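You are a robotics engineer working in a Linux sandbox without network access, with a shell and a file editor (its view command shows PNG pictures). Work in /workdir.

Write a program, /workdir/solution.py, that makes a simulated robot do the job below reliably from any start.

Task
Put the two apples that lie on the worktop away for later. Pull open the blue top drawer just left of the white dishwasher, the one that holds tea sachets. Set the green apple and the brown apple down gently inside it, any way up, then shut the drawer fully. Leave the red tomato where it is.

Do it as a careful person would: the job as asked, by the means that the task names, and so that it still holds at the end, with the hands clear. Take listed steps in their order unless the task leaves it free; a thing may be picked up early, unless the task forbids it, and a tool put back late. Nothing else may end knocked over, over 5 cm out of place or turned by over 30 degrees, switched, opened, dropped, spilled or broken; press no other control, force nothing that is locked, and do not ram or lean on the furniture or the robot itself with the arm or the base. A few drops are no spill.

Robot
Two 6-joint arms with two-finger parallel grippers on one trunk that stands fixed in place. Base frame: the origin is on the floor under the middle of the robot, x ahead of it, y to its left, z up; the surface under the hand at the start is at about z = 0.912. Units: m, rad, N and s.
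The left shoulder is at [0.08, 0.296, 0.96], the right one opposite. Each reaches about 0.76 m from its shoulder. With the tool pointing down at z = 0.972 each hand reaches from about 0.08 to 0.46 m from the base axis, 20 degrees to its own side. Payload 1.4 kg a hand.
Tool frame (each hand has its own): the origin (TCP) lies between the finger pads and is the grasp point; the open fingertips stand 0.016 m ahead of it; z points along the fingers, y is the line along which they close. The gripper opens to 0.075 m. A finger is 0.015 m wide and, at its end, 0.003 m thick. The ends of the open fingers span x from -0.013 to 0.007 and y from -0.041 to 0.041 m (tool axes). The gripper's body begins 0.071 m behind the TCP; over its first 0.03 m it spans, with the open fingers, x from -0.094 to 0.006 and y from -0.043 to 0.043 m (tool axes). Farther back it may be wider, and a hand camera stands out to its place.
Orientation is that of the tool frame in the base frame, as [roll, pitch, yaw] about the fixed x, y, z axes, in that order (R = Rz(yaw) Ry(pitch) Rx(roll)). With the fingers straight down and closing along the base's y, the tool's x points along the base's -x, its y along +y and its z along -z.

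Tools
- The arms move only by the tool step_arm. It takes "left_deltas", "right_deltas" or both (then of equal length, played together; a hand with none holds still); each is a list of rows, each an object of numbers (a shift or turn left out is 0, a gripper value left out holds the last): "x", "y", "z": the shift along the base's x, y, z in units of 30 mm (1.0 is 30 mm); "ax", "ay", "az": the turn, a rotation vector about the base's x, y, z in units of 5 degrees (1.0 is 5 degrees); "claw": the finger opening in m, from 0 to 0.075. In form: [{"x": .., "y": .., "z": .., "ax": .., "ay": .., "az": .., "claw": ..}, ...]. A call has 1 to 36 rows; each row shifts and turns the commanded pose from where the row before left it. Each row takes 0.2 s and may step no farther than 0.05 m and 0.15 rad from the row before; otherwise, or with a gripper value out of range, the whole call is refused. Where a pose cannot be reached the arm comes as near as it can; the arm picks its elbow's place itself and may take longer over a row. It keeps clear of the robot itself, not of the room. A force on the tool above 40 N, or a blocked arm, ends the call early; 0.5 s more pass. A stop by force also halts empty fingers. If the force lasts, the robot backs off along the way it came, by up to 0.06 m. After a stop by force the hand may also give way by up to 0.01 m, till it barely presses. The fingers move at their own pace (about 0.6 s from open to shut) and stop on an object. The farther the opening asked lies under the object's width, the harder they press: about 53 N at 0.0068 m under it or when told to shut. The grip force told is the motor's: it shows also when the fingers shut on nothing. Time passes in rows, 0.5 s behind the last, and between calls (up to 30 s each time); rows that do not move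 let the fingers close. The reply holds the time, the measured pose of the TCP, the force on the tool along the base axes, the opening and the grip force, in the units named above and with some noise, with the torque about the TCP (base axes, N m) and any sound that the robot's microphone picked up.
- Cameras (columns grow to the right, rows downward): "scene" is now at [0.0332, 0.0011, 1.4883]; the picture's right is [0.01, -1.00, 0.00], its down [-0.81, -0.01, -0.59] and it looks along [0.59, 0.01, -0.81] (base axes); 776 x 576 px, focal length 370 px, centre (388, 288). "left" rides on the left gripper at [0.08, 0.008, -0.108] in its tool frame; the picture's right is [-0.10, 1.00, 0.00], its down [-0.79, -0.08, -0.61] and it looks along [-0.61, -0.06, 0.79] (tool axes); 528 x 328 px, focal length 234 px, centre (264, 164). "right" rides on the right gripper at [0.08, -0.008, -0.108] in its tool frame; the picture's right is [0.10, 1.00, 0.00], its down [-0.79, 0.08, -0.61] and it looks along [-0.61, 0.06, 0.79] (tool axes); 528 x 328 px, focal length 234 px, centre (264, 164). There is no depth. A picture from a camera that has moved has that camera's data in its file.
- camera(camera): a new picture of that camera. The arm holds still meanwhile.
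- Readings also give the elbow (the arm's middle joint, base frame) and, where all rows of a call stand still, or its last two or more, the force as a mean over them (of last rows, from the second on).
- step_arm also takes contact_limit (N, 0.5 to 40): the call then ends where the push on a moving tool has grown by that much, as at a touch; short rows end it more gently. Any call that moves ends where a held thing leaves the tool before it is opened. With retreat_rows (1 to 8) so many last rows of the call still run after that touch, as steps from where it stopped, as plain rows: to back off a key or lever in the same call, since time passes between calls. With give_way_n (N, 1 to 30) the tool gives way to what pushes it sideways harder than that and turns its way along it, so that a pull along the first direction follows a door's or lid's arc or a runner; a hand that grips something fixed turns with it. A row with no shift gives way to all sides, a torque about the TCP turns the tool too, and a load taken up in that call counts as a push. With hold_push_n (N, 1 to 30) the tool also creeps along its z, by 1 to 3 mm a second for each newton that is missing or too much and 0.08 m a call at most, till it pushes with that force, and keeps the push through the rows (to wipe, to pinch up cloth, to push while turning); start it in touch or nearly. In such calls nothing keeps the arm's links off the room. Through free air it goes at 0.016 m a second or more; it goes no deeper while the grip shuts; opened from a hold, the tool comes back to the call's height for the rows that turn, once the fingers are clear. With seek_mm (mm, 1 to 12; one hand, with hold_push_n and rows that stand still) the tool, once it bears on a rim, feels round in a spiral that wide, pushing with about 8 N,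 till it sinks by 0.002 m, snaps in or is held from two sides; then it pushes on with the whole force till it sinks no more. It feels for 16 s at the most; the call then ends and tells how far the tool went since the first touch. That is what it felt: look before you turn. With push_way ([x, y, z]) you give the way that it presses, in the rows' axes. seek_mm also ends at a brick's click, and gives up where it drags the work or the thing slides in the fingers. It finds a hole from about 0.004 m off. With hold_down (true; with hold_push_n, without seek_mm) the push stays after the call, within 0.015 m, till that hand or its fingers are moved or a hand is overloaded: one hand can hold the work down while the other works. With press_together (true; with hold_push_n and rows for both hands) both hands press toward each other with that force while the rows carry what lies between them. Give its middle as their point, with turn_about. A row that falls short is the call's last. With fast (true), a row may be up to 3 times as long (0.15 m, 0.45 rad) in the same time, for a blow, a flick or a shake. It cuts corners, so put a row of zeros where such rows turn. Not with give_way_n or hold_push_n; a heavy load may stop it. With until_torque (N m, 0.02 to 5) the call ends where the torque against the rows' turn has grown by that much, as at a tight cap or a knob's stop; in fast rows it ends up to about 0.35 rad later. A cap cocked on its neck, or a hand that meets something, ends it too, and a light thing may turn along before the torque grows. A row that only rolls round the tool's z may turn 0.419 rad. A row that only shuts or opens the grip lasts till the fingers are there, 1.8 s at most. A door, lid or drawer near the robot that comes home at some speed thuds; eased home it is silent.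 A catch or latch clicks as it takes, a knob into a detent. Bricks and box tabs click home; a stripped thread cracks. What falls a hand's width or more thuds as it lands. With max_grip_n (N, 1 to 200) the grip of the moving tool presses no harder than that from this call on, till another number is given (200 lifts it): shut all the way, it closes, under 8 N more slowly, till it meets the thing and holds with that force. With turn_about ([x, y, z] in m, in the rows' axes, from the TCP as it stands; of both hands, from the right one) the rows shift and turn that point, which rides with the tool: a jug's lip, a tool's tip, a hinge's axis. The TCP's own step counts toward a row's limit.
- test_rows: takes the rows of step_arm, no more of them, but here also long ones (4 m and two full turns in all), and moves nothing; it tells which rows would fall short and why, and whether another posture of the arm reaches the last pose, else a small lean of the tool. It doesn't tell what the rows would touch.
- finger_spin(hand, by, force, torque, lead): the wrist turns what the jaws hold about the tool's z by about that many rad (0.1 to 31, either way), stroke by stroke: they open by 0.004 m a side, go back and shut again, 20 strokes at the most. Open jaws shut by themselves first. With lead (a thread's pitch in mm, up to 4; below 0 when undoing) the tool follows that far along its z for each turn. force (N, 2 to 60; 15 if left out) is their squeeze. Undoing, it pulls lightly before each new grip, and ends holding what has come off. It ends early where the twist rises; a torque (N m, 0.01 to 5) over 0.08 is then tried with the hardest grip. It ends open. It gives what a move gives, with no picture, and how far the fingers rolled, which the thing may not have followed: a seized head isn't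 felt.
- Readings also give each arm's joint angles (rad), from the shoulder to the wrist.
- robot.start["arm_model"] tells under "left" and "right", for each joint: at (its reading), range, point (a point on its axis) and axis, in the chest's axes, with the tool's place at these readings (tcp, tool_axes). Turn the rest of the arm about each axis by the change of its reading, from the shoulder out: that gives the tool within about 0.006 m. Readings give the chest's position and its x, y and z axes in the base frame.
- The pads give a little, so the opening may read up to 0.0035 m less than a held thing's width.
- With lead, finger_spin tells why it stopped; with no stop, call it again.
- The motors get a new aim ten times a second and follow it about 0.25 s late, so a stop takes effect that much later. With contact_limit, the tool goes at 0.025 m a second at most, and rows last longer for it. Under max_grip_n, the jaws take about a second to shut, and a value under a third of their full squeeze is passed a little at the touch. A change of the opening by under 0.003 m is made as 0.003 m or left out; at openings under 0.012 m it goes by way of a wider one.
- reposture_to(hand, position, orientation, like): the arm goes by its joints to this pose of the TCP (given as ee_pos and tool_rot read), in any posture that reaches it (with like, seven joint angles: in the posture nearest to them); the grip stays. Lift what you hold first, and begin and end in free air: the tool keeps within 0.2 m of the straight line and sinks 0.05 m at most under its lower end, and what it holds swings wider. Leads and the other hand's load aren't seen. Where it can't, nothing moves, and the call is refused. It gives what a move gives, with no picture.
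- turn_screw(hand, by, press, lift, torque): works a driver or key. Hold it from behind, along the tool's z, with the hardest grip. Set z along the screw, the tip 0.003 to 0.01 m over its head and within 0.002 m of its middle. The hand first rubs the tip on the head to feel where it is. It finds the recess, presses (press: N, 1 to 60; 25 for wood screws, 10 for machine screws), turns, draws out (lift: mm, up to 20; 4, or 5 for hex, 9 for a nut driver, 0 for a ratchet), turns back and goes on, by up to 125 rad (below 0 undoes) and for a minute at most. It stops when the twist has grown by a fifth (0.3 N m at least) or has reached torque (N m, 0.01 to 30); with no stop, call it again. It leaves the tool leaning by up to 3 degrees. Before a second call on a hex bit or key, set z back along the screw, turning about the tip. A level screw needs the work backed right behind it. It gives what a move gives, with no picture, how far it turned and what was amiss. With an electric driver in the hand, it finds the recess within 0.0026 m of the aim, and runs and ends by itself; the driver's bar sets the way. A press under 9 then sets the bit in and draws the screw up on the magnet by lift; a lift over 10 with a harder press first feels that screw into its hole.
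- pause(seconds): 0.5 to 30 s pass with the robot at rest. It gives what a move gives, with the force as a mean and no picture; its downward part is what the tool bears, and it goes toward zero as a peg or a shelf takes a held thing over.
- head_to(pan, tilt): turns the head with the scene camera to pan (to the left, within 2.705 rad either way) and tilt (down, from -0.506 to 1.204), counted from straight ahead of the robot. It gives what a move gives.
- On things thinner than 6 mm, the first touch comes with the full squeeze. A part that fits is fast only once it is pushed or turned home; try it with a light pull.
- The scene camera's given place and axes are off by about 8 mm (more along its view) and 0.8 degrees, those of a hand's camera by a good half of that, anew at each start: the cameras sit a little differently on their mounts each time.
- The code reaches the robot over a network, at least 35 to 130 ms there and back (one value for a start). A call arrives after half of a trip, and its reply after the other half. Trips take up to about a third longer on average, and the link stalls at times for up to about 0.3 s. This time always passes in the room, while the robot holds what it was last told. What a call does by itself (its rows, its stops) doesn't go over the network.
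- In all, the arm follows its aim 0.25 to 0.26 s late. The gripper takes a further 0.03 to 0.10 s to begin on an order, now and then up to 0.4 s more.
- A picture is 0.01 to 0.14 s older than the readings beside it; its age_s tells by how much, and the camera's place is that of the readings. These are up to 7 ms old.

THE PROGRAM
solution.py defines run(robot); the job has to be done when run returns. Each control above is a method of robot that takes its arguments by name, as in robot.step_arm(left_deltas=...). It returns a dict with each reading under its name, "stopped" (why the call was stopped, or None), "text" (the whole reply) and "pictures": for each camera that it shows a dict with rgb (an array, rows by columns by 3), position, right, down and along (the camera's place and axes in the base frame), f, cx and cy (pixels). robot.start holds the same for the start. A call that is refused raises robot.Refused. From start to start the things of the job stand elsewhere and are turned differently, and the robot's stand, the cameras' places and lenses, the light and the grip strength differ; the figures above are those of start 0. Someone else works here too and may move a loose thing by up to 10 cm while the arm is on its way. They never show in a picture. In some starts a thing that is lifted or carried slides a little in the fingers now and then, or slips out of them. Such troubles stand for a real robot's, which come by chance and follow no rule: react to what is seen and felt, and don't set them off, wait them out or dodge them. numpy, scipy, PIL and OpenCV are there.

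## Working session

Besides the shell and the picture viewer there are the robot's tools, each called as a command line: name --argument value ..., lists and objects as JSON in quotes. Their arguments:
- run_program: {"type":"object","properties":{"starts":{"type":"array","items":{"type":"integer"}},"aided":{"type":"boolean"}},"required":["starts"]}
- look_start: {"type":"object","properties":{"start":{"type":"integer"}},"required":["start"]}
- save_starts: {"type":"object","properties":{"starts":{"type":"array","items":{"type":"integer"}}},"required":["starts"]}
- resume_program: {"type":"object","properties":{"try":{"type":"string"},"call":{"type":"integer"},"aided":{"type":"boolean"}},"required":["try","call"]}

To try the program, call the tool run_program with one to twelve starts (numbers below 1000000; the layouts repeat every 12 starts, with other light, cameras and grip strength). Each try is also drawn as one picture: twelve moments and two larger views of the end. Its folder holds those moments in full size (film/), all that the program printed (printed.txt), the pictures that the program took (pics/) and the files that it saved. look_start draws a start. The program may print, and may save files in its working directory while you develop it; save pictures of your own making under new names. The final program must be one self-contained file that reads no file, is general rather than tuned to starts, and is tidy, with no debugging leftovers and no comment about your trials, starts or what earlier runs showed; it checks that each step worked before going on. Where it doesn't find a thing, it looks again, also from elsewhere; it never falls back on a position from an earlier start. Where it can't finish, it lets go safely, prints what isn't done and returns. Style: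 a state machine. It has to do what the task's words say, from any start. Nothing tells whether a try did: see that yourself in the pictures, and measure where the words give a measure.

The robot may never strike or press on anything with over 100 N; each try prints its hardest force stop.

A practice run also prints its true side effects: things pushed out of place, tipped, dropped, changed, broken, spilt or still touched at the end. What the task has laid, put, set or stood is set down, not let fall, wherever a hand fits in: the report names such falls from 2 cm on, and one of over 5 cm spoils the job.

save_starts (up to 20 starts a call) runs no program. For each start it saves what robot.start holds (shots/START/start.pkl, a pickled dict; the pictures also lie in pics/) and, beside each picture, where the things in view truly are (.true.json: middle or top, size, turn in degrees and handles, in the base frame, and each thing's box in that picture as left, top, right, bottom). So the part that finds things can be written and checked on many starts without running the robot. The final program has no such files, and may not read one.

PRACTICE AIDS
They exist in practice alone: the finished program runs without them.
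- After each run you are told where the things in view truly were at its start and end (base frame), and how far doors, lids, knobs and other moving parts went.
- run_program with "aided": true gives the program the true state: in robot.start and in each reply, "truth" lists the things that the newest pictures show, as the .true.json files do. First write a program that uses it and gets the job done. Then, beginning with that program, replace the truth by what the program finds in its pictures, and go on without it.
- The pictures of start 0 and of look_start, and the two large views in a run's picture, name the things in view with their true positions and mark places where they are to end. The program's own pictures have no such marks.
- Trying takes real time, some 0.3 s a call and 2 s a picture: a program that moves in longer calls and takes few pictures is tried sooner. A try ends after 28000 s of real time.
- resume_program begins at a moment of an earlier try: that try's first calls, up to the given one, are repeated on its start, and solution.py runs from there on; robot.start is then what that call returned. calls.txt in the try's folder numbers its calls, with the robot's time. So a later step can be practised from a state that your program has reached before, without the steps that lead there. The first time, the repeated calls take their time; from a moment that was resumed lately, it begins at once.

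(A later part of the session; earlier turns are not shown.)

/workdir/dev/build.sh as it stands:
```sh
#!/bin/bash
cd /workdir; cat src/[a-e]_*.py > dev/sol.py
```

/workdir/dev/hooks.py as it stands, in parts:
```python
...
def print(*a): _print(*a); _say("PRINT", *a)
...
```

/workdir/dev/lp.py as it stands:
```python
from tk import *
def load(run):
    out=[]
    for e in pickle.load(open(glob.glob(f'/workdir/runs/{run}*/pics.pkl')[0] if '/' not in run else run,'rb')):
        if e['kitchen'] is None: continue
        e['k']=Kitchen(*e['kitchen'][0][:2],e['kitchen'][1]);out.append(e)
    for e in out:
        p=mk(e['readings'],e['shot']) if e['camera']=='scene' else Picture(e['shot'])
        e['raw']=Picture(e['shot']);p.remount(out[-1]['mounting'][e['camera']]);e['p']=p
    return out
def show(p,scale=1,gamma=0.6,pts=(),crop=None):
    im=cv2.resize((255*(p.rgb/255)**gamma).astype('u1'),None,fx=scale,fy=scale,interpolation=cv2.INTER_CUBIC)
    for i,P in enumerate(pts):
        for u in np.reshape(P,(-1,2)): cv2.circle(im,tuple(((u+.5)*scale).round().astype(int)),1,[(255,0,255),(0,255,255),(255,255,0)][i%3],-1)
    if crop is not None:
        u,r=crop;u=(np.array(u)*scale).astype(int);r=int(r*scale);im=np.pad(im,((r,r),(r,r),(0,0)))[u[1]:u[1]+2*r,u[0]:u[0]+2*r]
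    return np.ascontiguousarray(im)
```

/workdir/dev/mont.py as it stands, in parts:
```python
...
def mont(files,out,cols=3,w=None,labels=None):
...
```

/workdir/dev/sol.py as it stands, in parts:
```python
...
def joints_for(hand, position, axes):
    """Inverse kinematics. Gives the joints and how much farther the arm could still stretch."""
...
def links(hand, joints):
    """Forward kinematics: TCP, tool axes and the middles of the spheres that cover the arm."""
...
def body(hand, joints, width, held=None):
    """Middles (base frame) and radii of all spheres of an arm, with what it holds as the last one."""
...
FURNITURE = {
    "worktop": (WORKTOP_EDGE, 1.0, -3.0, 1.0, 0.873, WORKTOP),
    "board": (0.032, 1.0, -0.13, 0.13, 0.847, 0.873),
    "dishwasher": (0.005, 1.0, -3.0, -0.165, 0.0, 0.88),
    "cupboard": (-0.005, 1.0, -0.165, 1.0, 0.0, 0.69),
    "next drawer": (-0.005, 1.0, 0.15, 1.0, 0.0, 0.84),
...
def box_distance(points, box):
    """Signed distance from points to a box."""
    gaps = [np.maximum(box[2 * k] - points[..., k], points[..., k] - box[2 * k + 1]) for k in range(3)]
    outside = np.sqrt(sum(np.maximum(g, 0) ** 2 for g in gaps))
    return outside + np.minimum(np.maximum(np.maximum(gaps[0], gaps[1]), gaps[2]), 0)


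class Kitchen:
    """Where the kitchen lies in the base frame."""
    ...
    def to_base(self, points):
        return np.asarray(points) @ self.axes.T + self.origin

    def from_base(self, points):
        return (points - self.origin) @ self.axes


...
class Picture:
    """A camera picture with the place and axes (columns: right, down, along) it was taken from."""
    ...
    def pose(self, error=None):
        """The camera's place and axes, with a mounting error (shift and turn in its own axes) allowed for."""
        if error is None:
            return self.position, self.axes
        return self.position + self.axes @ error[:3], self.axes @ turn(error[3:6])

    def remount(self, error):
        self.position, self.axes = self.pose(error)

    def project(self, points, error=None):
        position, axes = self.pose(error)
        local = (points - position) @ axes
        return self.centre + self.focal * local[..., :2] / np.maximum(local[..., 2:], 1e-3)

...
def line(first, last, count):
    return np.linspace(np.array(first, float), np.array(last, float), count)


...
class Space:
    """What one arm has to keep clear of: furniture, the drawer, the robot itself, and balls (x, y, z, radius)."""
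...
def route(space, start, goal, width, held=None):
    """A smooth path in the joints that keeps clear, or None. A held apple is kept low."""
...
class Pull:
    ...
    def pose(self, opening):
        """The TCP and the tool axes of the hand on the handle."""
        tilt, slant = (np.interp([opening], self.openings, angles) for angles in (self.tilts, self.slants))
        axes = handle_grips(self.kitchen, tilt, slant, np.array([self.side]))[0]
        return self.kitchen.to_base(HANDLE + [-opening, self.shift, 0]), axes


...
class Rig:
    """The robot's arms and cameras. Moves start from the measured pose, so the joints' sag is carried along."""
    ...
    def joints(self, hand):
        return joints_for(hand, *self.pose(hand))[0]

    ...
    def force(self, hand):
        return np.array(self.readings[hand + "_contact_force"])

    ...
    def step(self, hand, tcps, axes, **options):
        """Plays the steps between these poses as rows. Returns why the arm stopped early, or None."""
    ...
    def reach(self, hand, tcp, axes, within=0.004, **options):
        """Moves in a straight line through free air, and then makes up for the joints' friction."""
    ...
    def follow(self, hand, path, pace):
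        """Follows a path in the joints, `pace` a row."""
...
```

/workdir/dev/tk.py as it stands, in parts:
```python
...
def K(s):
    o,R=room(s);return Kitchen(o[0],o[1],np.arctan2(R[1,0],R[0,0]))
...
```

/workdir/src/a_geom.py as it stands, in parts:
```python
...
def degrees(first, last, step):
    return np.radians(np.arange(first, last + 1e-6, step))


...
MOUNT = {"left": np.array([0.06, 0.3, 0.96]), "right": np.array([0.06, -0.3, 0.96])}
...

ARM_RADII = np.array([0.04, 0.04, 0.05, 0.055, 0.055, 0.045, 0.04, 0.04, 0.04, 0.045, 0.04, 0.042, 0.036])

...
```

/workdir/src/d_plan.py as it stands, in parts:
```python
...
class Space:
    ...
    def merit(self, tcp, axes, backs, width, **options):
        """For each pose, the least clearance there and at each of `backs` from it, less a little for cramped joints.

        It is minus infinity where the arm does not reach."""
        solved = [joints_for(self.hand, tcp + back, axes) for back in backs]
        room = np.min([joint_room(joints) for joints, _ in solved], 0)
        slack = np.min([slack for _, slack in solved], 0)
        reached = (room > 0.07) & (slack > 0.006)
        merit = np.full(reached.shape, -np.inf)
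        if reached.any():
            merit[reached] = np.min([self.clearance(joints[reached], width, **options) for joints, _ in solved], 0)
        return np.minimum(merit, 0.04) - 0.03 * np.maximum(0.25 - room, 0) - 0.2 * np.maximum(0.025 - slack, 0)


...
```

resume_program --try "009_start5" --call 26

```text
start 5: the program ran to its end; ended at 43 s after 12 calls; force stops 0; side effects: pantry rack is still touched; toaster drawer is still touched; picture: runs/010_start5/film.png
truly, at the start (base frame, m): toaster drawer middle [0.601, 0.496, 0.771], slid to 0.0 (shut 0.0, open 0.34); greening apple middle [0.503, 0.087, 0.94], turned 172.0 degrees; russet apple middle [0.571, -0.092, 0.94], turned -89.0 degrees; dishwasher start button middle [0.404, -0.13, 0.806], slid to -0.0 (shut 0.0, open 0.002); dishwasher cancel button middle [0.404, -0.065, 0.806], slid to -0.0 (shut 0.0, open 0.002); dishwasher quick button middle [0.404, 0.015, 0.806], slid to -0.0 (shut 0.0, open 0.002); pull-out pantry middle [-0.105, 0.79, 0.806], slid to 0.0 (shut 0.0, open 0.5); dishwasher normal button middle [0.404, 0.055, 0.806], slid to -0.0 (shut 0.0, open 0.002); dishwasher heavy button middle [0.404, 0.095, 0.806], slid to -0.0 (shut 0.0, open 0.002); microwave door middle [0.556, 0.753, 1.054], turned to 0.0 degrees (shut 0.0, open 95.0)
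truly, at the end (base frame, m): toaster drawer middle [0.371, 0.496, 0.771], slid to 0.23 (shut 0.0, open 0.34); greening apple middle [0.503, 0.087, 0.94], turned 172.0 degrees; toaster drawer inside top [0.433, 0.496, 0.748], turned -90.0 degrees; tea sachet middle [0.259, 0.497, 0.749], turned -90.0 degrees; tea sachet middle [0.259, 0.425, 0.749], turned -87.0 degrees; tea sachet middle [0.257, 0.569, 0.749], turned -89.0 degrees; tea sachet middle [0.341, 0.498, 0.749], turned -87.0 degrees; tea sachet middle [0.34, 0.424, 0.749], turned -86.0 degrees; disposer switch middle [0.42, -0.366, 0.791], turned to -24.0 degrees (shut -24.0, open 24.0); tea sachet middle [0.341, 0.568, 0.749], turned -92.0 degrees; tea sachet middle [0.422, 0.497, 0.749], turned -86.0 degrees; tea sachet middle [0.421, 0.425, 0.749], turned -93.0 degrees; tea sachet middle [0.423, 0.568, 0.749], turned -87.0 degrees; dishwasher start button middle [0.404, -0.13, 0.806], slid to -0.0 (shut 0.0, open 0.002); pull-out pantry middle [-0.105, 0.79, 0.806], slid to 0.0 (shut 0.0, open 0.5); dishwasher cancel button middle [0.404, -0.065, 0.806], slid to -0.0 (shut 0.0, open 0.002)
truly, parts that move: toaster drawer slides from 0 (shut) to 340 (open) mm: 0 at the start, 0 to 232.4 on the way, 230 at the end; dishwasher start button slides from 0 (shut) to 2 (open) mm: -0 at the start, -0 to -0 on the way, -0 at the end; dishwasher cancel button slides from 0 (shut) to 2 (open) mm: -0 at the start, -0 to -0 on the way, -0 at the end; dishwasher quick button slides from 0 (shut) to 2 (open) mm: -0 at the start, -0 to -0 on the way, -0 at the end; pull-out pantry slides from 0 (shut) to 500 (open) mm: 0 at the start, 0 to 0 on the way, 0 at the end; dishwasher normal button slides from 0 (shut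) to 2 (open) mm: -0 at the start, -0 to -0 on the way, -0 at the end; dishwasher heavy button slides from 0 (shut) to 2 (open) mm: -0 at the start, -0 to -0 on the way, -0 at the end; microwave door turns from 0 (shut) to 95 (open) degrees: 0 at the start, 0 to 0 on the way, 0 at the end
start [-0.236 -0.     0.775] z [ 0.403 -0.238 -0.884] x [-0.197 -0.966  0.17 ] [-0.4, -3.3, 5.9] [1.91, -0.64, -0.34] [-1.447, 0.504, 0.0, 2.253, 0.592, 1.126, -0.084] {'pantry': (0.014, 4), 'front': (0.01, 57), 'plate': (0.003, 74)} None []
open [-0.241 -0.002  0.774] z [ 0.353 -0.24  -0.904] x [-0.094 -0.971  0.221] [0.5, -1.5, 3.7] [0.15, -0.09, -0.13] [-1.452, 0.501, 0.0, 2.257, 0.599, 1.182, 0.024] {'pantry': (0.013, 4), 'front': (0.011, 47), 'plate': (0.006, 74)} None []
back [-0.245 -0.008  0.794] z [ 0.356 -0.296 -0.886] x [-0.197 -0.951  0.239] [3.8, 2.2, -9.3] [-0.01, -0.04, 0.16] [-1.45, 0.468, 0.0, 2.215, 0.735, 1.171, -0.091] {'pantry': (0.018, 4), 'front': (0.01, 47), 'plate': (0.025, 74)} None []
back [-0.246 -0.007  0.799] z [ 0.359 -0.304 -0.882] x [-0.215 -0.947  0.239] [9.7, 3.2, -11.7] [-0.18, 0.03, 0.31] [-1.454, 0.463, 0.0, 2.197, 0.768, 1.168, -0.113] {'pantry': (0.018, 5), 'front': (0.012, 39), 'plate': (0.03, 74)} None []
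```

```bash
cd /workdir; ls runs/010_start5 runs/010_start5/film; cd dev; cat > v.py <<'E'
from lp import *
O=pickle.load(open('../runs/010_start5/o.pkl','rb'))
E=load('009_start5')[-1];k=E['k']
ims=[]
for r,s in (O[0],O[6]):
    p=Picture(s);p.remount(E['mounting']['scene'])
    tcp,ax=pose(r,'left');m,rad=body('left',joints_for('left',tcp,ax)[0],0.028)
    im=show(p,1.3,pts=[p.project(k.to_base(line((-0.362,0.042,0.6),(-0.362,0.042,1.4),60)))])
    for c,q in zip(m[:13],rad):
        u=p.project(c);R=p.focal*q/((c-p.position)@p.axes[:,2]);cv2.circle(im,tuple((u*1.3).astype(int)),int(R*1.3),(255,255,0),1)
    ims.append(im);print(k.from_base(m[:13]).round(3))
mont(ims,'m1.png',2,1000)
E
python3 v.py
```

```text
runs/010_start5:
calls.txt
film
film.png
o.pkl
pics
printed.txt
solution.py

runs/010_start5/film:
00_0s.png
01_10s.png
02_16s.png
03_21s.png
04_26s.png
05_32s.png
06_38s.png
07_38s.png
08_40s.png
09_42s.png
10_43s.png
11_43s.png
[[-0.321 -0.132  1.041]
 [-0.317 -0.101  1.099]
 [-0.314 -0.075  1.145]
 [-0.311 -0.05   1.191]
 [-0.304  0.005  1.214]
 [-0.301  0.024  1.168]
 [-0.299  0.042  1.123]
 [-0.297  0.06   1.078]
 [-0.295  0.079  1.032]
 [-0.292  0.097  0.987]
 [-0.287  0.141  0.977]
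 [-0.286  0.145  0.901]
 [-0.29   0.111  0.908]]
[[-0.322 -0.136  1.043]
 [-0.319 -0.106  1.102]
 [-0.316 -0.083  1.149]
 [-0.313 -0.06   1.196]
 [-0.307 -0.007  1.224]
 [-0.304  0.016  1.181]
 [-0.302  0.038  1.137]
 [-0.299  0.061  1.094]
 [-0.296  0.083  1.05 ]
 [-0.294  0.106  1.007]
 [-0.289  0.149  0.994]
 [-0.289  0.147  0.918]
 [-0.293  0.114  0.928]]
```

View /workdir/dev/m1.png

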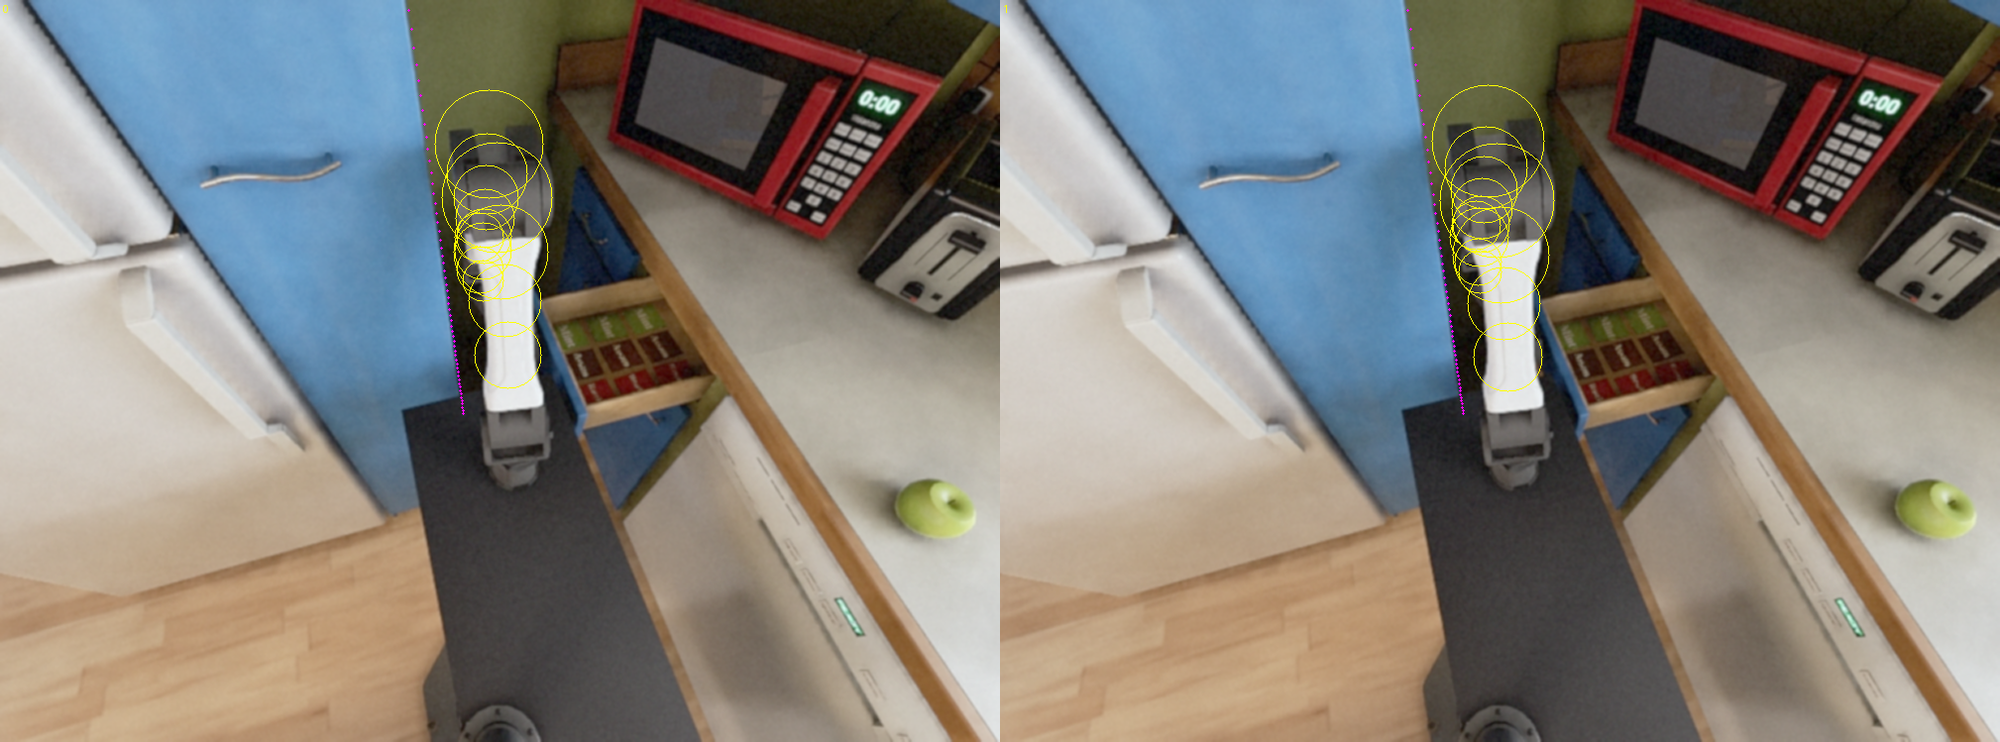

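View /workdir/runs/010_start5/film.png

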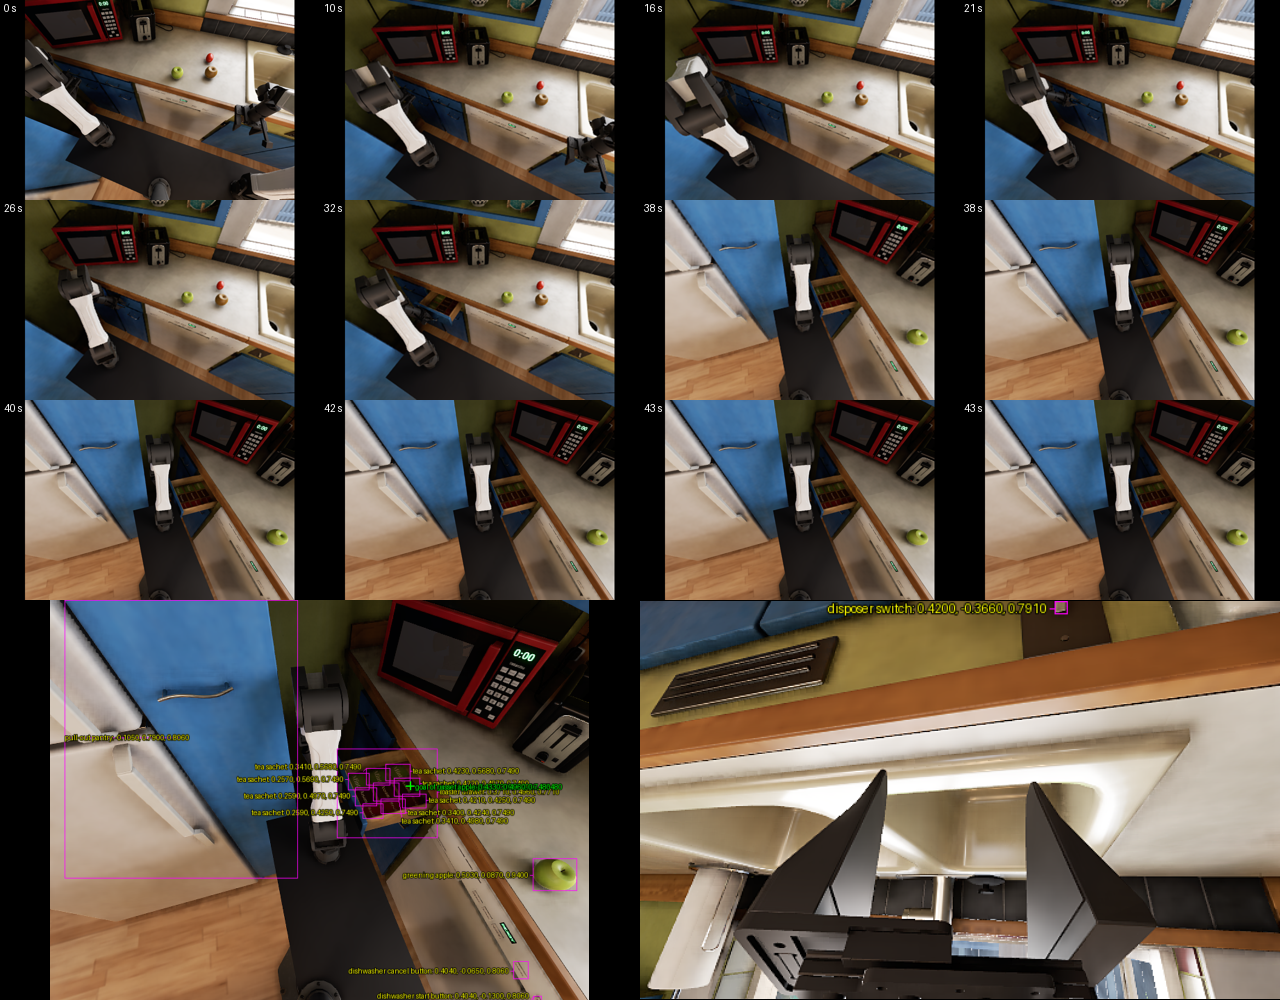

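```bash
cd /workdir; cat dev/sol.py > solution.py; cat >> solution.py <<'E'

np.set_printoptions(precision=3, suppress=True, linewidth=200)
def run(robot):
    rig = Rig(robot); k = Kitchen(0.389, 0.4964, 0.0002); sp = Space("left", k, 0.0, [])
    for post in ([0.463, 2.197, 0.768, -0.40, 0.11], [0.6, 2.0, 0.8, -0.4, 0.11], [0.5, 1.6, 1.0, 0, 0], [1.0, 1.2, 0.9, 0, 0], [0.2, 2.0, 0.9, 0, 0], [0.5, 2.2, 0.6, 0, 0]):
        goal = np.array([1.25] + post)
        rig.follow("left", route(sp, rig.joints("left"), goal, 0.075), 0.035)
        print("posture", post)
        cmd = goal.copy(); lag0 = None; s = ""
        for i in range(22):
            nxt = cmd + [0.025, 0, 0, 0, 0, 0]
            t, a, _ = links("left", np.array([cmd, nxt])); cmd = nxt
            st = rig.step("left", t, a)
            j = rig.joints("left"); lag = cmd[0] - j[0]
            if i == 1: lag0 = lag
            s += f" {j[0]:.3f}"
            if st or (i > 1 and lag - lag0 > 0.045): break
        m, rad = body("left", j, 0.075); c = box_distance(k.from_base(m), FURNITURE["pantry"]) - rad
        print(s, st, "\n  ", j, rig.force("left"), "clear", c[:13], c[13:].min())
        rig.follow("left", np.linspace(j, [1.25, *j[1:]], 8), 0.03)
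E
```

```text
(no output)
```

resume_program --try "009_start5" --call 9

```text
start 5: the program ran to its end; ended at 91 s after 78 calls; force stops 0; side effects: none; picture: runs/011_start5/film.png
truly, at the start (base frame, m): toaster drawer middle [0.601, 0.496, 0.771], slid to 0.0 (shut 0.0, open 0.34); greening apple middle [0.503, 0.087, 0.94], turned 172.0 degrees; russet apple middle [0.571, -0.092, 0.94], turned -89.0 degrees; dishwasher start button middle [0.404, -0.13, 0.806], slid to -0.0 (shut 0.0, open 0.002); dishwasher cancel button middle [0.404, -0.065, 0.806], slid to -0.0 (shut 0.0, open 0.002); dishwasher quick button middle [0.404, 0.015, 0.806], slid to -0.0 (shut 0.0, open 0.002); pull-out pantry middle [-0.105, 0.79, 0.806], slid to 0.0 (shut 0.0, open 0.5); dishwasher normal button middle [0.404, 0.055, 0.806], slid to -0.0 (shut 0.0, open 0.002); dishwasher heavy button middle [0.404, 0.095, 0.806], slid to -0.0 (shut 0.0, open 0.002); microwave door middle [0.556, 0.753, 1.054], turned to 0.0 degrees (shut 0.0, open 95.0)
truly, at the end (base frame, m): toaster drawer middle [0.601, 0.496, 0.771], slid to 0.0 (shut 0.0, open 0.34); greening apple middle [0.503, 0.087, 0.94], turned 172.0 degrees; russet apple middle [0.571, -0.092, 0.94], turned -89.0 degrees; disposer switch middle [0.42, -0.366, 0.791], turned to -24.0 degrees (shut -24.0, open 24.0); dishwasher start button middle [0.404, -0.13, 0.806], slid to -0.0 (shut 0.0, open 0.002); pull-out pantry middle [-0.105, 0.79, 0.806], slid to 0.0 (shut 0.0, open 0.5); dishwasher cancel button middle [0.404, -0.065, 0.806], slid to -0.0 (shut 0.0, open 0.002)
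truly, parts that move: toaster drawer slides from 0 (shut) to 340 (open) mm: 0 at the start, 0 to 0 on the way, 0 at the end; dishwasher start button slides from 0 (shut) to 2 (open) mm: -0 at the start, -0 to -0 on the way, -0 at the end; dishwasher cancel button slides from 0 (shut) to 2 (open) mm: -0 at the start, -0 to -0 on the way, -0 at the end; dishwasher quick button slides from 0 (shut) to 2 (open) mm: -0 at the start, -0 to -0 on the way, -0 at the end; pull-out pantry slides from 0 (shut) to 500 (open) mm: 0 at the start, 0 to 0 on the way, 0 at the end; dishwasher normal button slides from 0 (shut) to 2 (open) mm: -0 at the start, -0 to -0 on the way, -0 at the end; dishwasher heavy button slides from 0 (shut) to 2 (open) mm: -0 at the start, -0 to -0 on the way, -0 at the end; microwave door turns from 0 (shut) to 95 (open) degrees: 0 at the start, 0 to 0 on the way, 0 at the end
posture [0.463, 2.197, 0.768, -0.4, 0.11]
 1.263 1.291 1.316 1.340 1.367 1.389 1.417 1.444 1.450 1.454 1.457 None 
   [ 1.457  0.448  2.195  0.781 -0.399  0.107] [13.3  1.   0.3] clear [0.143 0.116 0.085 0.06  0.02  0.019 0.02  0.022 0.025 0.023 0.032 0.03  0.032] 0.03179252183444772
posture [0.6, 2.0, 0.8, -0.4, 0.11]
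 1.266 1.289 1.314 1.340 1.363 1.388 1.415 1.442 1.464 1.465 1.469 None 
   [ 1.469  0.59   2.008  0.796 -0.401  0.114] [ 9.2 -1.4  0.8] clear [0.132 0.098 0.062 0.033 0.004 0.013 0.02  0.023 0.025 0.023 0.032 0.031 0.033] 0.03138971800397561
posture [0.5, 1.6, 1.0, 0, 0]
 1.267 1.292 1.321 1.340 1.363 1.389 1.411 1.437 1.440 1.444 None 
   [ 1.444  0.501  1.609  1.001  0.004 -0.005] [ 6.7  1.7 -1.2] clear [0.139 0.11  0.077 0.051 0.028 0.019 0.026 0.032 0.037 0.037 0.048 0.049 0.05 ] 0.009495415680752186
posture [1.0, 1.2, 0.9, 0, 0]
 1.269 1.298 1.322 1.348 1.371 1.396 1.419 1.433 1.436 1.439 None 
   [ 1.439  0.982  1.205  0.895 -0.004  0.005] [ 5.4 -5.9  0.8] clear [0.11  0.063 0.024 0.009 0.014 0.029 0.04  0.045 0.05  0.05  0.061 0.062 0.064] 0.02350787134351967
posture [0.2, 2.0, 0.9, 0, 0]
 1.272 1.297 1.325 1.343 1.368 1.398 1.421 1.447 1.470 1.494 1.505 1.509 1.512 None 
   [ 1.512  0.195  1.991  0.908 -0.012 -0.014] [11.4  2.9  0.9] clear [0.164 0.151 0.131 0.116 0.083 0.057 0.029 0.008 0.009 0.006 0.014 0.013 0.017] -0.016907941984807162
posture [0.5, 2.2, 0.6, 0, 0]
 1.264 1.289 1.314 1.342 1.366 1.395 1.424 1.445 1.454 1.456 1.459 None 
   [ 1.459  0.49   2.202  0.6    0.001 -0.   ] [10.6 -0.3  0.7] clear [0.14  0.111 0.078 0.052 0.014 0.016 0.02  0.022 0.025 0.022 0.032 0.031 0.033] -0.005891324283438191
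```

```bash
cd /workdir; python3 - <<'E'
import re
p='src/a_geom.py';s=open(p).read()
s=s.replace("ARM_RADII = np.array([0.04, 0.04, 0.05, 0.055, 0.055, 0.045, 0.04, 0.04, 0.04, 0.045, 0.04, 0.042, 0.036])",
"ARM_RADII = np.array([0.04, 0.04, 0.055, 0.068, 0.075, 0.067, 0.055, 0.048, 0.045, 0.048, 0.042, 0.042, 0.036])")
open(p,'w').write(s)
p='src/d_plan.py';s=open(p).read()
s=s.replace('''        """For each pose, the least clearance there and at each of `backs` from it, less a little for cramped joints.

        It is minus infinity where the arm does not reach."""''','''        """For each pose, how far the hand may be off, there and at each of `backs` from it, before the arm touches
        something or is stretched out; less a little for cramped joints. Minus infinity where it does not reach."""''')
s=s.replace("        slack = np.min([slack for _, slack in solved], 0)\n        reached = (room > 0.07) & (slack > 0.006)",
"        slack = np.min([slack for _, slack in solved], 0) - 0.004\n        reached = (room > 0.07) & (slack > 0)")
s=s.replace("return np.minimum(merit, 0.04) - 0.03 * np.maximum(0.25 - room, 0) - 0.2 * np.maximum(0.025 - slack, 0)",
"return np.minimum(np.minimum(merit, slack), 0.04) - 0.03 * np.maximum(0.25 - room, 0)")
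open(p,'w').write(s)
E
dev/build.sh; cd dev; cat > t7.py <<'E'
from tk import *
for s in range(12):
    k=K(s);print(s,round(np.degrees(k.heading)),'base',k.from_base(np.zeros(3))[:2],'L',k.from_base(MOUNT['left'])[:2],'R',k.from_base(MOUNT['right'])[:2])
E
python3 t7.py; python3 t5.py
```

```text
0 -45 base [-0.4384 -0.4964] L [-0.6081 -0.2418] R [-0.1838 -0.6661]
1 -45 base [-0.4391 -0.4462] L [-0.6088 -0.1916] R [-0.1846 -0.6159]
2 -45 base [-0.4886 -0.5466] L [-0.6583 -0.292 ] R [-0.2341 -0.7163]
3 -45 base [-0.4391 -0.4462] L [-0.6088 -0.1916] R [-0.1846 -0.6159]
4 -45 base [-0.4384 -0.4964] L [-0.6081 -0.2418] R [-0.1838 -0.6661]
5 0 base [-0.389 -0.496] L [-0.329 -0.196] R [-0.329 -0.796]
6 -45 base [-0.4893 -0.4964] L [-0.659  -0.2418] R [-0.2348 -0.6661]
7 -45 base [-0.4384 -0.4964] L [-0.6081 -0.2418] R [-0.1838 -0.6661]
8 -45 base [-0.4384 -0.4964] L [-0.6081 -0.2418] R [-0.1838 -0.6661]
9 -45 base [-0.4384 -0.4964] L [-0.6081 -0.2418] R [-0.1838 -0.6661]
10 0 base [-0.389 -0.496] L [-0.329 -0.196] R [-0.329 -0.796]
11 -45 base [-0.4384 -0.4964] L [-0.6081 -0.2418] R [-0.1838 -0.6661]
1 pull 0.3 0.3 [45. 45. 45. 45. 45. 45. 45. 45. 45. 45. 45. 50. 50. 50. 50. 50.] [30. 30. 30. 30. 30. 30. 30. 30. 30. 30. 30. 35. 35. 35. 35. 35.] 1 -0.012 0.9
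  clear [0.017 0.034 0.048 0.06  0.06  0.06  0.06  0.06  0.06  0.06  0.05  0.048 0.036 0.028 0.027 0.027]
   left [-0.03  0.    0.78] 0.027 0.027 dip 45.0 [-0.13 -0.04  0.78] 0.032 70.0 3.3
   right [-0.07 -0.04  0.78] 0.016 0.019 dip 55.0 [-0.17 -0.04  0.78] 0.013 60.0 1.9
   relay [ 0.08  -0.3    0.944] 0.031000010669231415 20.0 2.7
0 pull 0.3 0.08 [40. 40. 40. 40. 40. 40. 40. 40. 40. 40. 40. 45. 45. 45. 45. 45.] [30. 30. 30. 30. 30. 30. 30. 30. 30. 30. 30. 35. 35. 35. 35. 35.] 1 -0.012 0.8
  clear [0.026 0.037 0.051 0.06  0.06  0.06  0.06  0.06  0.06  0.06  0.043 0.042 0.031 0.027 0.027 0.027]
   left [-0.03  0.02  0.78] 0.027 0.027 dip 45.0 [-0.13 -0.04  0.78] 0.03 70.0 3.0
   right [-0.07 -0.04  0.78] 0.012 0.012 dip 50.0 [-0.17 -0.04  0.78] 0.012 50.0 1.1
   relay [ 0.08  -0.36   0.944] 0.031000010669231415 20.0 2.0
6 pull 0.3 0.12 [35. 35. 35. 35. 35. 35. 35. 35. 35. 35. 35. 40. 40. 40. 40. 40.] [30. 30. 30. 30. 30. 30. 30. 30. 30. 30. 35. 40. 40. 40. 40. 40.] 1 -0.012 0.7
  clear [0.027 0.039 0.053 0.06  0.06  0.06  0.06  0.06  0.06  0.054 0.045 0.048 0.041 0.04  0.04  0.04 ]
   left [-0.07  0.04  0.78] 0.018 0.018 dip 45.0 [-0.13 -0.04  0.78] 0.019 55.0 2.0
   right [-0.07 -0.04  0.78] 0.008 0.008 dip 45.0 [-0.17 -0.04  0.78] 0.01 50.0 1.2
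   relay [ 0.06  -0.24   0.944] 0.013381443826566034 20.0 2.1
2 pull 0.3 0.0 [25. 25. 25. 25. 25. 25. 25. 25. 25. 25. 30. 30. 30. 30. 30. 30.] [30. 30. 30. 30. 30. 30. 30. 30. 30. 30. 35. 40. 40. 40. 40. 40.] 1 -0.012 0.8
  clear [0.026 0.045 0.057 0.06  0.06  0.06  0.06  0.06  0.06  0.043 0.04  0.042 0.04  0.04  0.04  0.04 ]
   left [-0.07  0.04  0.78] 0.015 0.015 dip 40.0 [-0.13 -0.04  0.78] 0.016 50.0 2.0
   right [-0.15 -0.04  0.78] -0.002 0.0 dip 40.0 [-0.05 -0.06  0.78] -0.002 40.0 0.6
   relay [ 0.06  -0.3    0.944] 0.014032601532316284 20.0 1.8
5 pull 0.22 0.0 [55. 55. 55. 55. 55. 60. 65. 70. 70. 70. 70. 70.] [-15. -15. -15. -15. -15. -15. -15. -15. -15. -15. -15. -15.] -1 -0.012 0.7
  clear [0.017 0.035 0.054 0.06  0.055 0.048 0.042 0.037 0.024 0.017 0.017 0.015]
   left [-0.07  0.06  0.78] 0.017 0.017 dip 70.0 [-0.07 -0.04  0.78] 0.023 75.0 3.7
   right none
   relay [ 0.11  -0.6    0.944] 0.031000010669231415 40.0 3.2
0 [('l', 0.006), ('r', 0.038), ('l', -inf), ('r', 0.04)]
1 [('l', -inf), ('r', 0.04), ('l', -inf), ('r', 0.04)]
2 [('l', -inf), ('r', 0.04), ('l', -inf), ('r', 0.04)]
3 [('l', 0.034), ('r', 0.04), ('l', -inf), ('r', 0.04)]
4 [('l', 0.017), ('r', 0.04), ('l', -inf), ('r', 0.04)]
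5 [('l', 0.04), ('r', 0.037), ('l', 0.013), ('r', 0.038)]
6 [('l', -inf), ('r', 0.04)]
7 [('l', -inf), ('r', 0.04), ('l', -inf), ('r', 0.04)]
8 [('l', -inf), ('r', 0.04), ('l', -inf), ('r', 0.04)]
9 [('l', -inf), ('r', 0.038), ('l', -inf), ('r', 0.04)]
10 [('l', 0.04), ('r', 0.01), ('l', 0.025), ('r', 0.015)]
11 [('l', -inf), ('r', 0.023), ('l', -inf), ('r', 0.038)]
```

```bash
cd /workdir; grep -h "drawer_gap\|apples_in_drawer" runs/00[89]*/log.txt | cut -c1-150; tail -32 runs/009_start5/log.txt | cut -c1-170
```

```text
    drawer_gap ((-4.336808689942018e-18), (0.9999998)) 0.0s
    drawer_gap (None, (0.16488351)) 0.0s
    drawer_gap (None, (0.35575604)) 0.0s
    apples_in_drawer ({'green apple': ([-0.06 , -0.036,  0.783]), 'brown apple': ([ 0.012, -0.036,  0.783])}, [1.0, 0.39]) 0.2s
    drawer_gap (None, (0.28276682)) 0.0s
    apples_in_drawer ({'green apple': ([-0.048, -0.033,  0.783]), 'brown apple': ([-0.135, -0.06 ,  0.783])}, [1.0, 0.74]) 0.3s
    drawer_gap ((-4.336808689942018e-18), (0.98108256)) 0.1s
    apples_in_drawer ({}, [1.0, 0.74]) 0.0s
    drawer_gap ((-4.336808689942018e-18), (1.0)) 0.0s
    drawer_gap ((-4.336808689942018e-18), (0.9673615)) 0.1s
    drawer_gap ((-4.336808689942018e-18), (0.9711511)) 0.1s
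    drawer_gap (None, (0.20775041)) 0.0s
    drawer_gap (None, (0.2295709)) 0.0s
    apples_in_drawer ({}, [0.09, 0.16]) 0.2s
    drawer_gap (None, (0.24778336)) 0.1s
    apples_in_drawer ({'green apple': ([-0.128,  0.051,  0.783]), 'brown apple': ([-0.149,  0.021,  0.783])}, [0.92, 0.28]) 0.3s
    drawer_gap (None, (0.23143898)) 0.0s
    apples_in_drawer ({'green apple': ([-0.128,  0.051,  0.783]), 'brown apple': ([-0.161, -0.021,  0.783])}, [0.96, 0.31]) 0.3s
    drawer_gap (None, (0.20193098)) 0.1s
    apples_in_drawer ({'green apple': ([-0.125,  0.051,  0.783]), 'brown apple': ([-0.119, -0.048,  0.783])}, [0.88, 0.75]) 0.2s
    drawer_gap ((-4.336808689942018e-18), (0.9614421)) 0.1s
    apples_in_drawer ({}, [0.88, 0.75]) 0.0s
    drawer_gap ((-4.336808689942018e-18), (0.99999994)) 0.1s
    drawer_gap (None, (0.32630947)) 0.0s
    drawer_gap (None, (0.37392938)) 0.1s
    apples_in_drawer ({}, [0.17, 0.23]) 0.2s
    drawer_gap (None, (0.4064895)) 0.0s
    apples_in_drawer ({'green apple': ([-0.064,  0.051,  0.783]), 'brown apple': ([-0.109, -0.021,  0.783])}, [0.86, 0.44]) 0.1s
    drawer_gap (None, (0.3718424)) 0.0s
    apples_in_drawer ({'green apple': ([-0.067,  0.048,  0.783]), 'brown apple': ([-0.07 , -0.015,  0.783])}, [0.79, 0.74]) 0.2s
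    drawer_gap ((-4.336808689942018e-18), (0.93137985)) 0.1s
    apples_in_drawer ({}, [0.79, 0.74]) 0.0s
    drawer_gap ((-4.336808689942018e-18), (1.0000001)) 0.0s
    drawer_gap (None, (0.43286577)) 0.0s
    drawer_gap (None, (0.43038315)) 0.1s
    apples_in_drawer ({}, [0.06, 0.07]) 0.3s
    drawer_gap (None, (0.19409758)) 0.0s
    apples_in_drawer ({'green apple': ([-0.073, -0.036,  0.783]), 'brown apple': ([ 0.011, -0.057,  0.783])}, [1.0, 0.32]) 0.2s
    drawer_gap (None, (0.24774365)) 0.1s
    apples_in_drawer ({'green apple': ([-0.074, -0.036,  0.783]), 'brown apple': ([-0.167, -0.024,  0.783])}, [1.0, 0.74]) 0.2s
    drawer_gap ((-4.336808689942018e-18), (0.9751735)) 0.0s
    apples_in_drawer ({}, [1.0, 0.74]) 0.0s
110 take_handle t162 l 7 at [-0.221  -0.0005  0.776 ] cmd [ 10.6  -8.3 -29. ] got [  9.7  -4.8 -15.6] F [ 0. -0.  0.] w 0.027 0.2 {'contact_limit': 10} stopped in row 7 (
111 take_handle t163 l 1 at [-0.2223 -0.0004  0.7762] cmd [-1.   0.8  2.7] got [-1.3  0.1  0.2] F [-1.  1. -2.] w 0.027 0.0   
112 take_handle t164 l 1 at [-0.2194  0.0004  0.7788] cmd [0. 0. 0.] got [2.9 0.8 2.6] F [0. 1. 1.] w 0.0095 56.4 {'max_grip_n': 200}  
113 slide<push_drawer t165 l 5 at [-0.1664 -0.001   0.7783] cmd [60.  0.  0.] got [53.  -1.4 -0.5] F [-5. -2. -3.] w 0.0095 56.4   
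114 slide<push_drawer t167 l 5 at [-0.1174  0.0011  0.7774] cmd [60. -0.  0.] got [49.   2.1 -0.9] F [-4.  1.  4.] w 0.006 55.5   
115 slide<push_drawer t168 l 5 at [-0.0523  0.0012  0.7774] cmd [60.  0.  0.] got [65.1  0.1  0. ] F [-6. -1.  5.] w 0.006 56.1   
116 slide<push_drawer t170 l 2 at [-0.0302  0.0009  0.7774] cmd [20.9 -0.   0. ] got [22.1 -0.3  0. ] F [-5. -2.  5.] w 0.006 55.8   
117 slide<push_drawer t171 l 3 at [-0.0191  0.0012  0.7775] cmd [12.  0.  0.] got [11.1  0.3  0.1] F [-6. -4.  3.] w 0.0057 55.8   
118 slide<push_drawer t172 l 2 at [-0.0128  0.0009  0.7775] cmd [4.7 0.  0. ] got [ 6.3 -0.3  0. ] F [-5. -3.  4.] w 0.0057 55.8   
119 slide<push_drawer t173 l 1 at [0.0023 0.0015 0.7779] cmd [ 4. -0.  0.] got [15.1  0.6  0.4] F [ 1. -3.  1.] w 0.0057 56.1   
120 slide<push_drawer t174 l 1 at [0.0027 0.0012 0.7776] cmd [ 4. -0.  0.] got [ 0.4 -0.3 -0.3] F [-4. -6.  2.] w 0.0057 55.9   
121 slide<push_drawer t174 l 1 at [0.0036 0.0011 0.7778] cmd [4. 0. 0.] got [ 0.9 -0.1  0.2] F [-7. -6.  3.] w 0.0057 55.8   
122 slide<push_drawer t175 l 1 at [0.0038 0.0009 0.7774] cmd [ 4. -0.  0.] got [ 0.2 -0.2 -0.4] F [-9. -7.  6.] w 0.0057 55.9   
123 slide<push_drawer t176 l 1 at [0.0039 0.0004 0.7773] cmd [ 4. -0.  0.] got [ 0.1 -0.5 -0.1] F [-10.  -5.   6.] w 0.0057 56.2   
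124 slide<push_drawer t177 l 1 at [ 0.0046 -0.0006  0.7771] cmd [ 4. -0.  0.] got [ 0.7 -1.  -0.2] F [-10.  -5.   6.] w 0.0057 55.7   
125 slide<push_drawer t178 l 1 at [ 0.0052 -0.0013  0.7769] cmd [4. 0. 0.] got [ 0.6 -0.7 -0.2] F [-14.  -6.   8.] w 0.0057 56.0   
126 slide<push_drawer t179 l 1 at [ 0.0053 -0.0014  0.7769] cmd [ 4. -0.  0.] got [ 0.1 -0.1  0. ] F [-13.  -5.   8.] w 0.0057 56.3   
127 slide<push_drawer t180 l 1 at [ 0.0054 -0.0017  0.7766] cmd [ 4. -0.  0.] got [ 0.1 -0.3 -0.3] F [-14.  -4.   9.] w 0.0057 56.1   
128 slide<push_drawer t180 l 1 at [ 0.0056 -0.0018  0.7765] cmd [4. 0. 0.] got [ 0.2 -0.1 -0.1] F [-15.  -4.  10.] w 0.0057 56.4   
129 slide<push_drawer t181 l 1 at [ 0.0055 -0.002   0.7762] cmd [ 4. -0.  0.] got [-0.1 -0.2 -0.3] F [-18.  -7.   9.] w 0.0057 55.5   
130 slide<push_drawer t182 l 1 at [ 0.0059 -0.0022  0.7759] cmd [ 4. -0.  0.] got [ 0.4 -0.2 -0.3] F [-18.  -9.   8.] w 0.0057 55.6   
131 slide<push_drawer t183 l 1 at [ 0.0062 -0.0022  0.7756] cmd [4. 0. 0.] got [ 0.3 -0.  -0.3] F [-22. -16.   7.] w 0.0057 55.6   
132 slide<push_drawer t184 l 3 at [ 0.0048 -0.0013  0.7769] cmd [-22.   0.   0.] got [-1.4  0.9  1.3] F [-6.  3.  8.] w 0.0057 56.2   
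133 let_go_of_handle<push_drawer t185 l 1 at [ 0.0011 -0.0024  0.7744] cmd [0. 0. 0.] got [-3.7 -1.1 -2.5] F [-9. -0.  5.] w 0.0272 0.1   
134 let_go_of_handle<push_drawer t187 l 5 at [-0.0001  0.0029  0.7952] cmd [-9.8  9.4 34.2] got [-1.2  5.3 20.8] F [-1. -0. -5.] w 0.0275 0.1   
135 let_go_of_handle<push_drawer t188 l 3 at [-0.0044  0.0096  0.8132] cmd [-8.6  4.1 13.4] got [-4.3  6.7 18. ] F [ 1.  1. -3.] w 0.0278 0.0   
    route (([ 0.8, -0. ,  1.8,  0.4,  0. ,  0. ]), -0.003) 0.3s
136 travel<park<look t192 l 14 at [-0.0159  0.1247  1.0525] cmd [-17.5 110.2 236.5] got [-11.5 115.1 239.3] F [ 0.  0. -3.] w 0.0278 0.1   
137 look camera scene [('toaste', [0.212, -0.0, 0.771]), ('greeni', [0.15, 0.047, 0.779]), ('russet', [0.142, -0.027, 0.78])]
    drawer_gap ((-4.336808689942018e-18), (0.93137985)) 0.1s
    fruit_on_worktop {'tomato': ([ 0.302, -0.566,  0.933])} 0.3s
    apples_in_drawer ({}, [0.79, 0.74]) 0.0s
```

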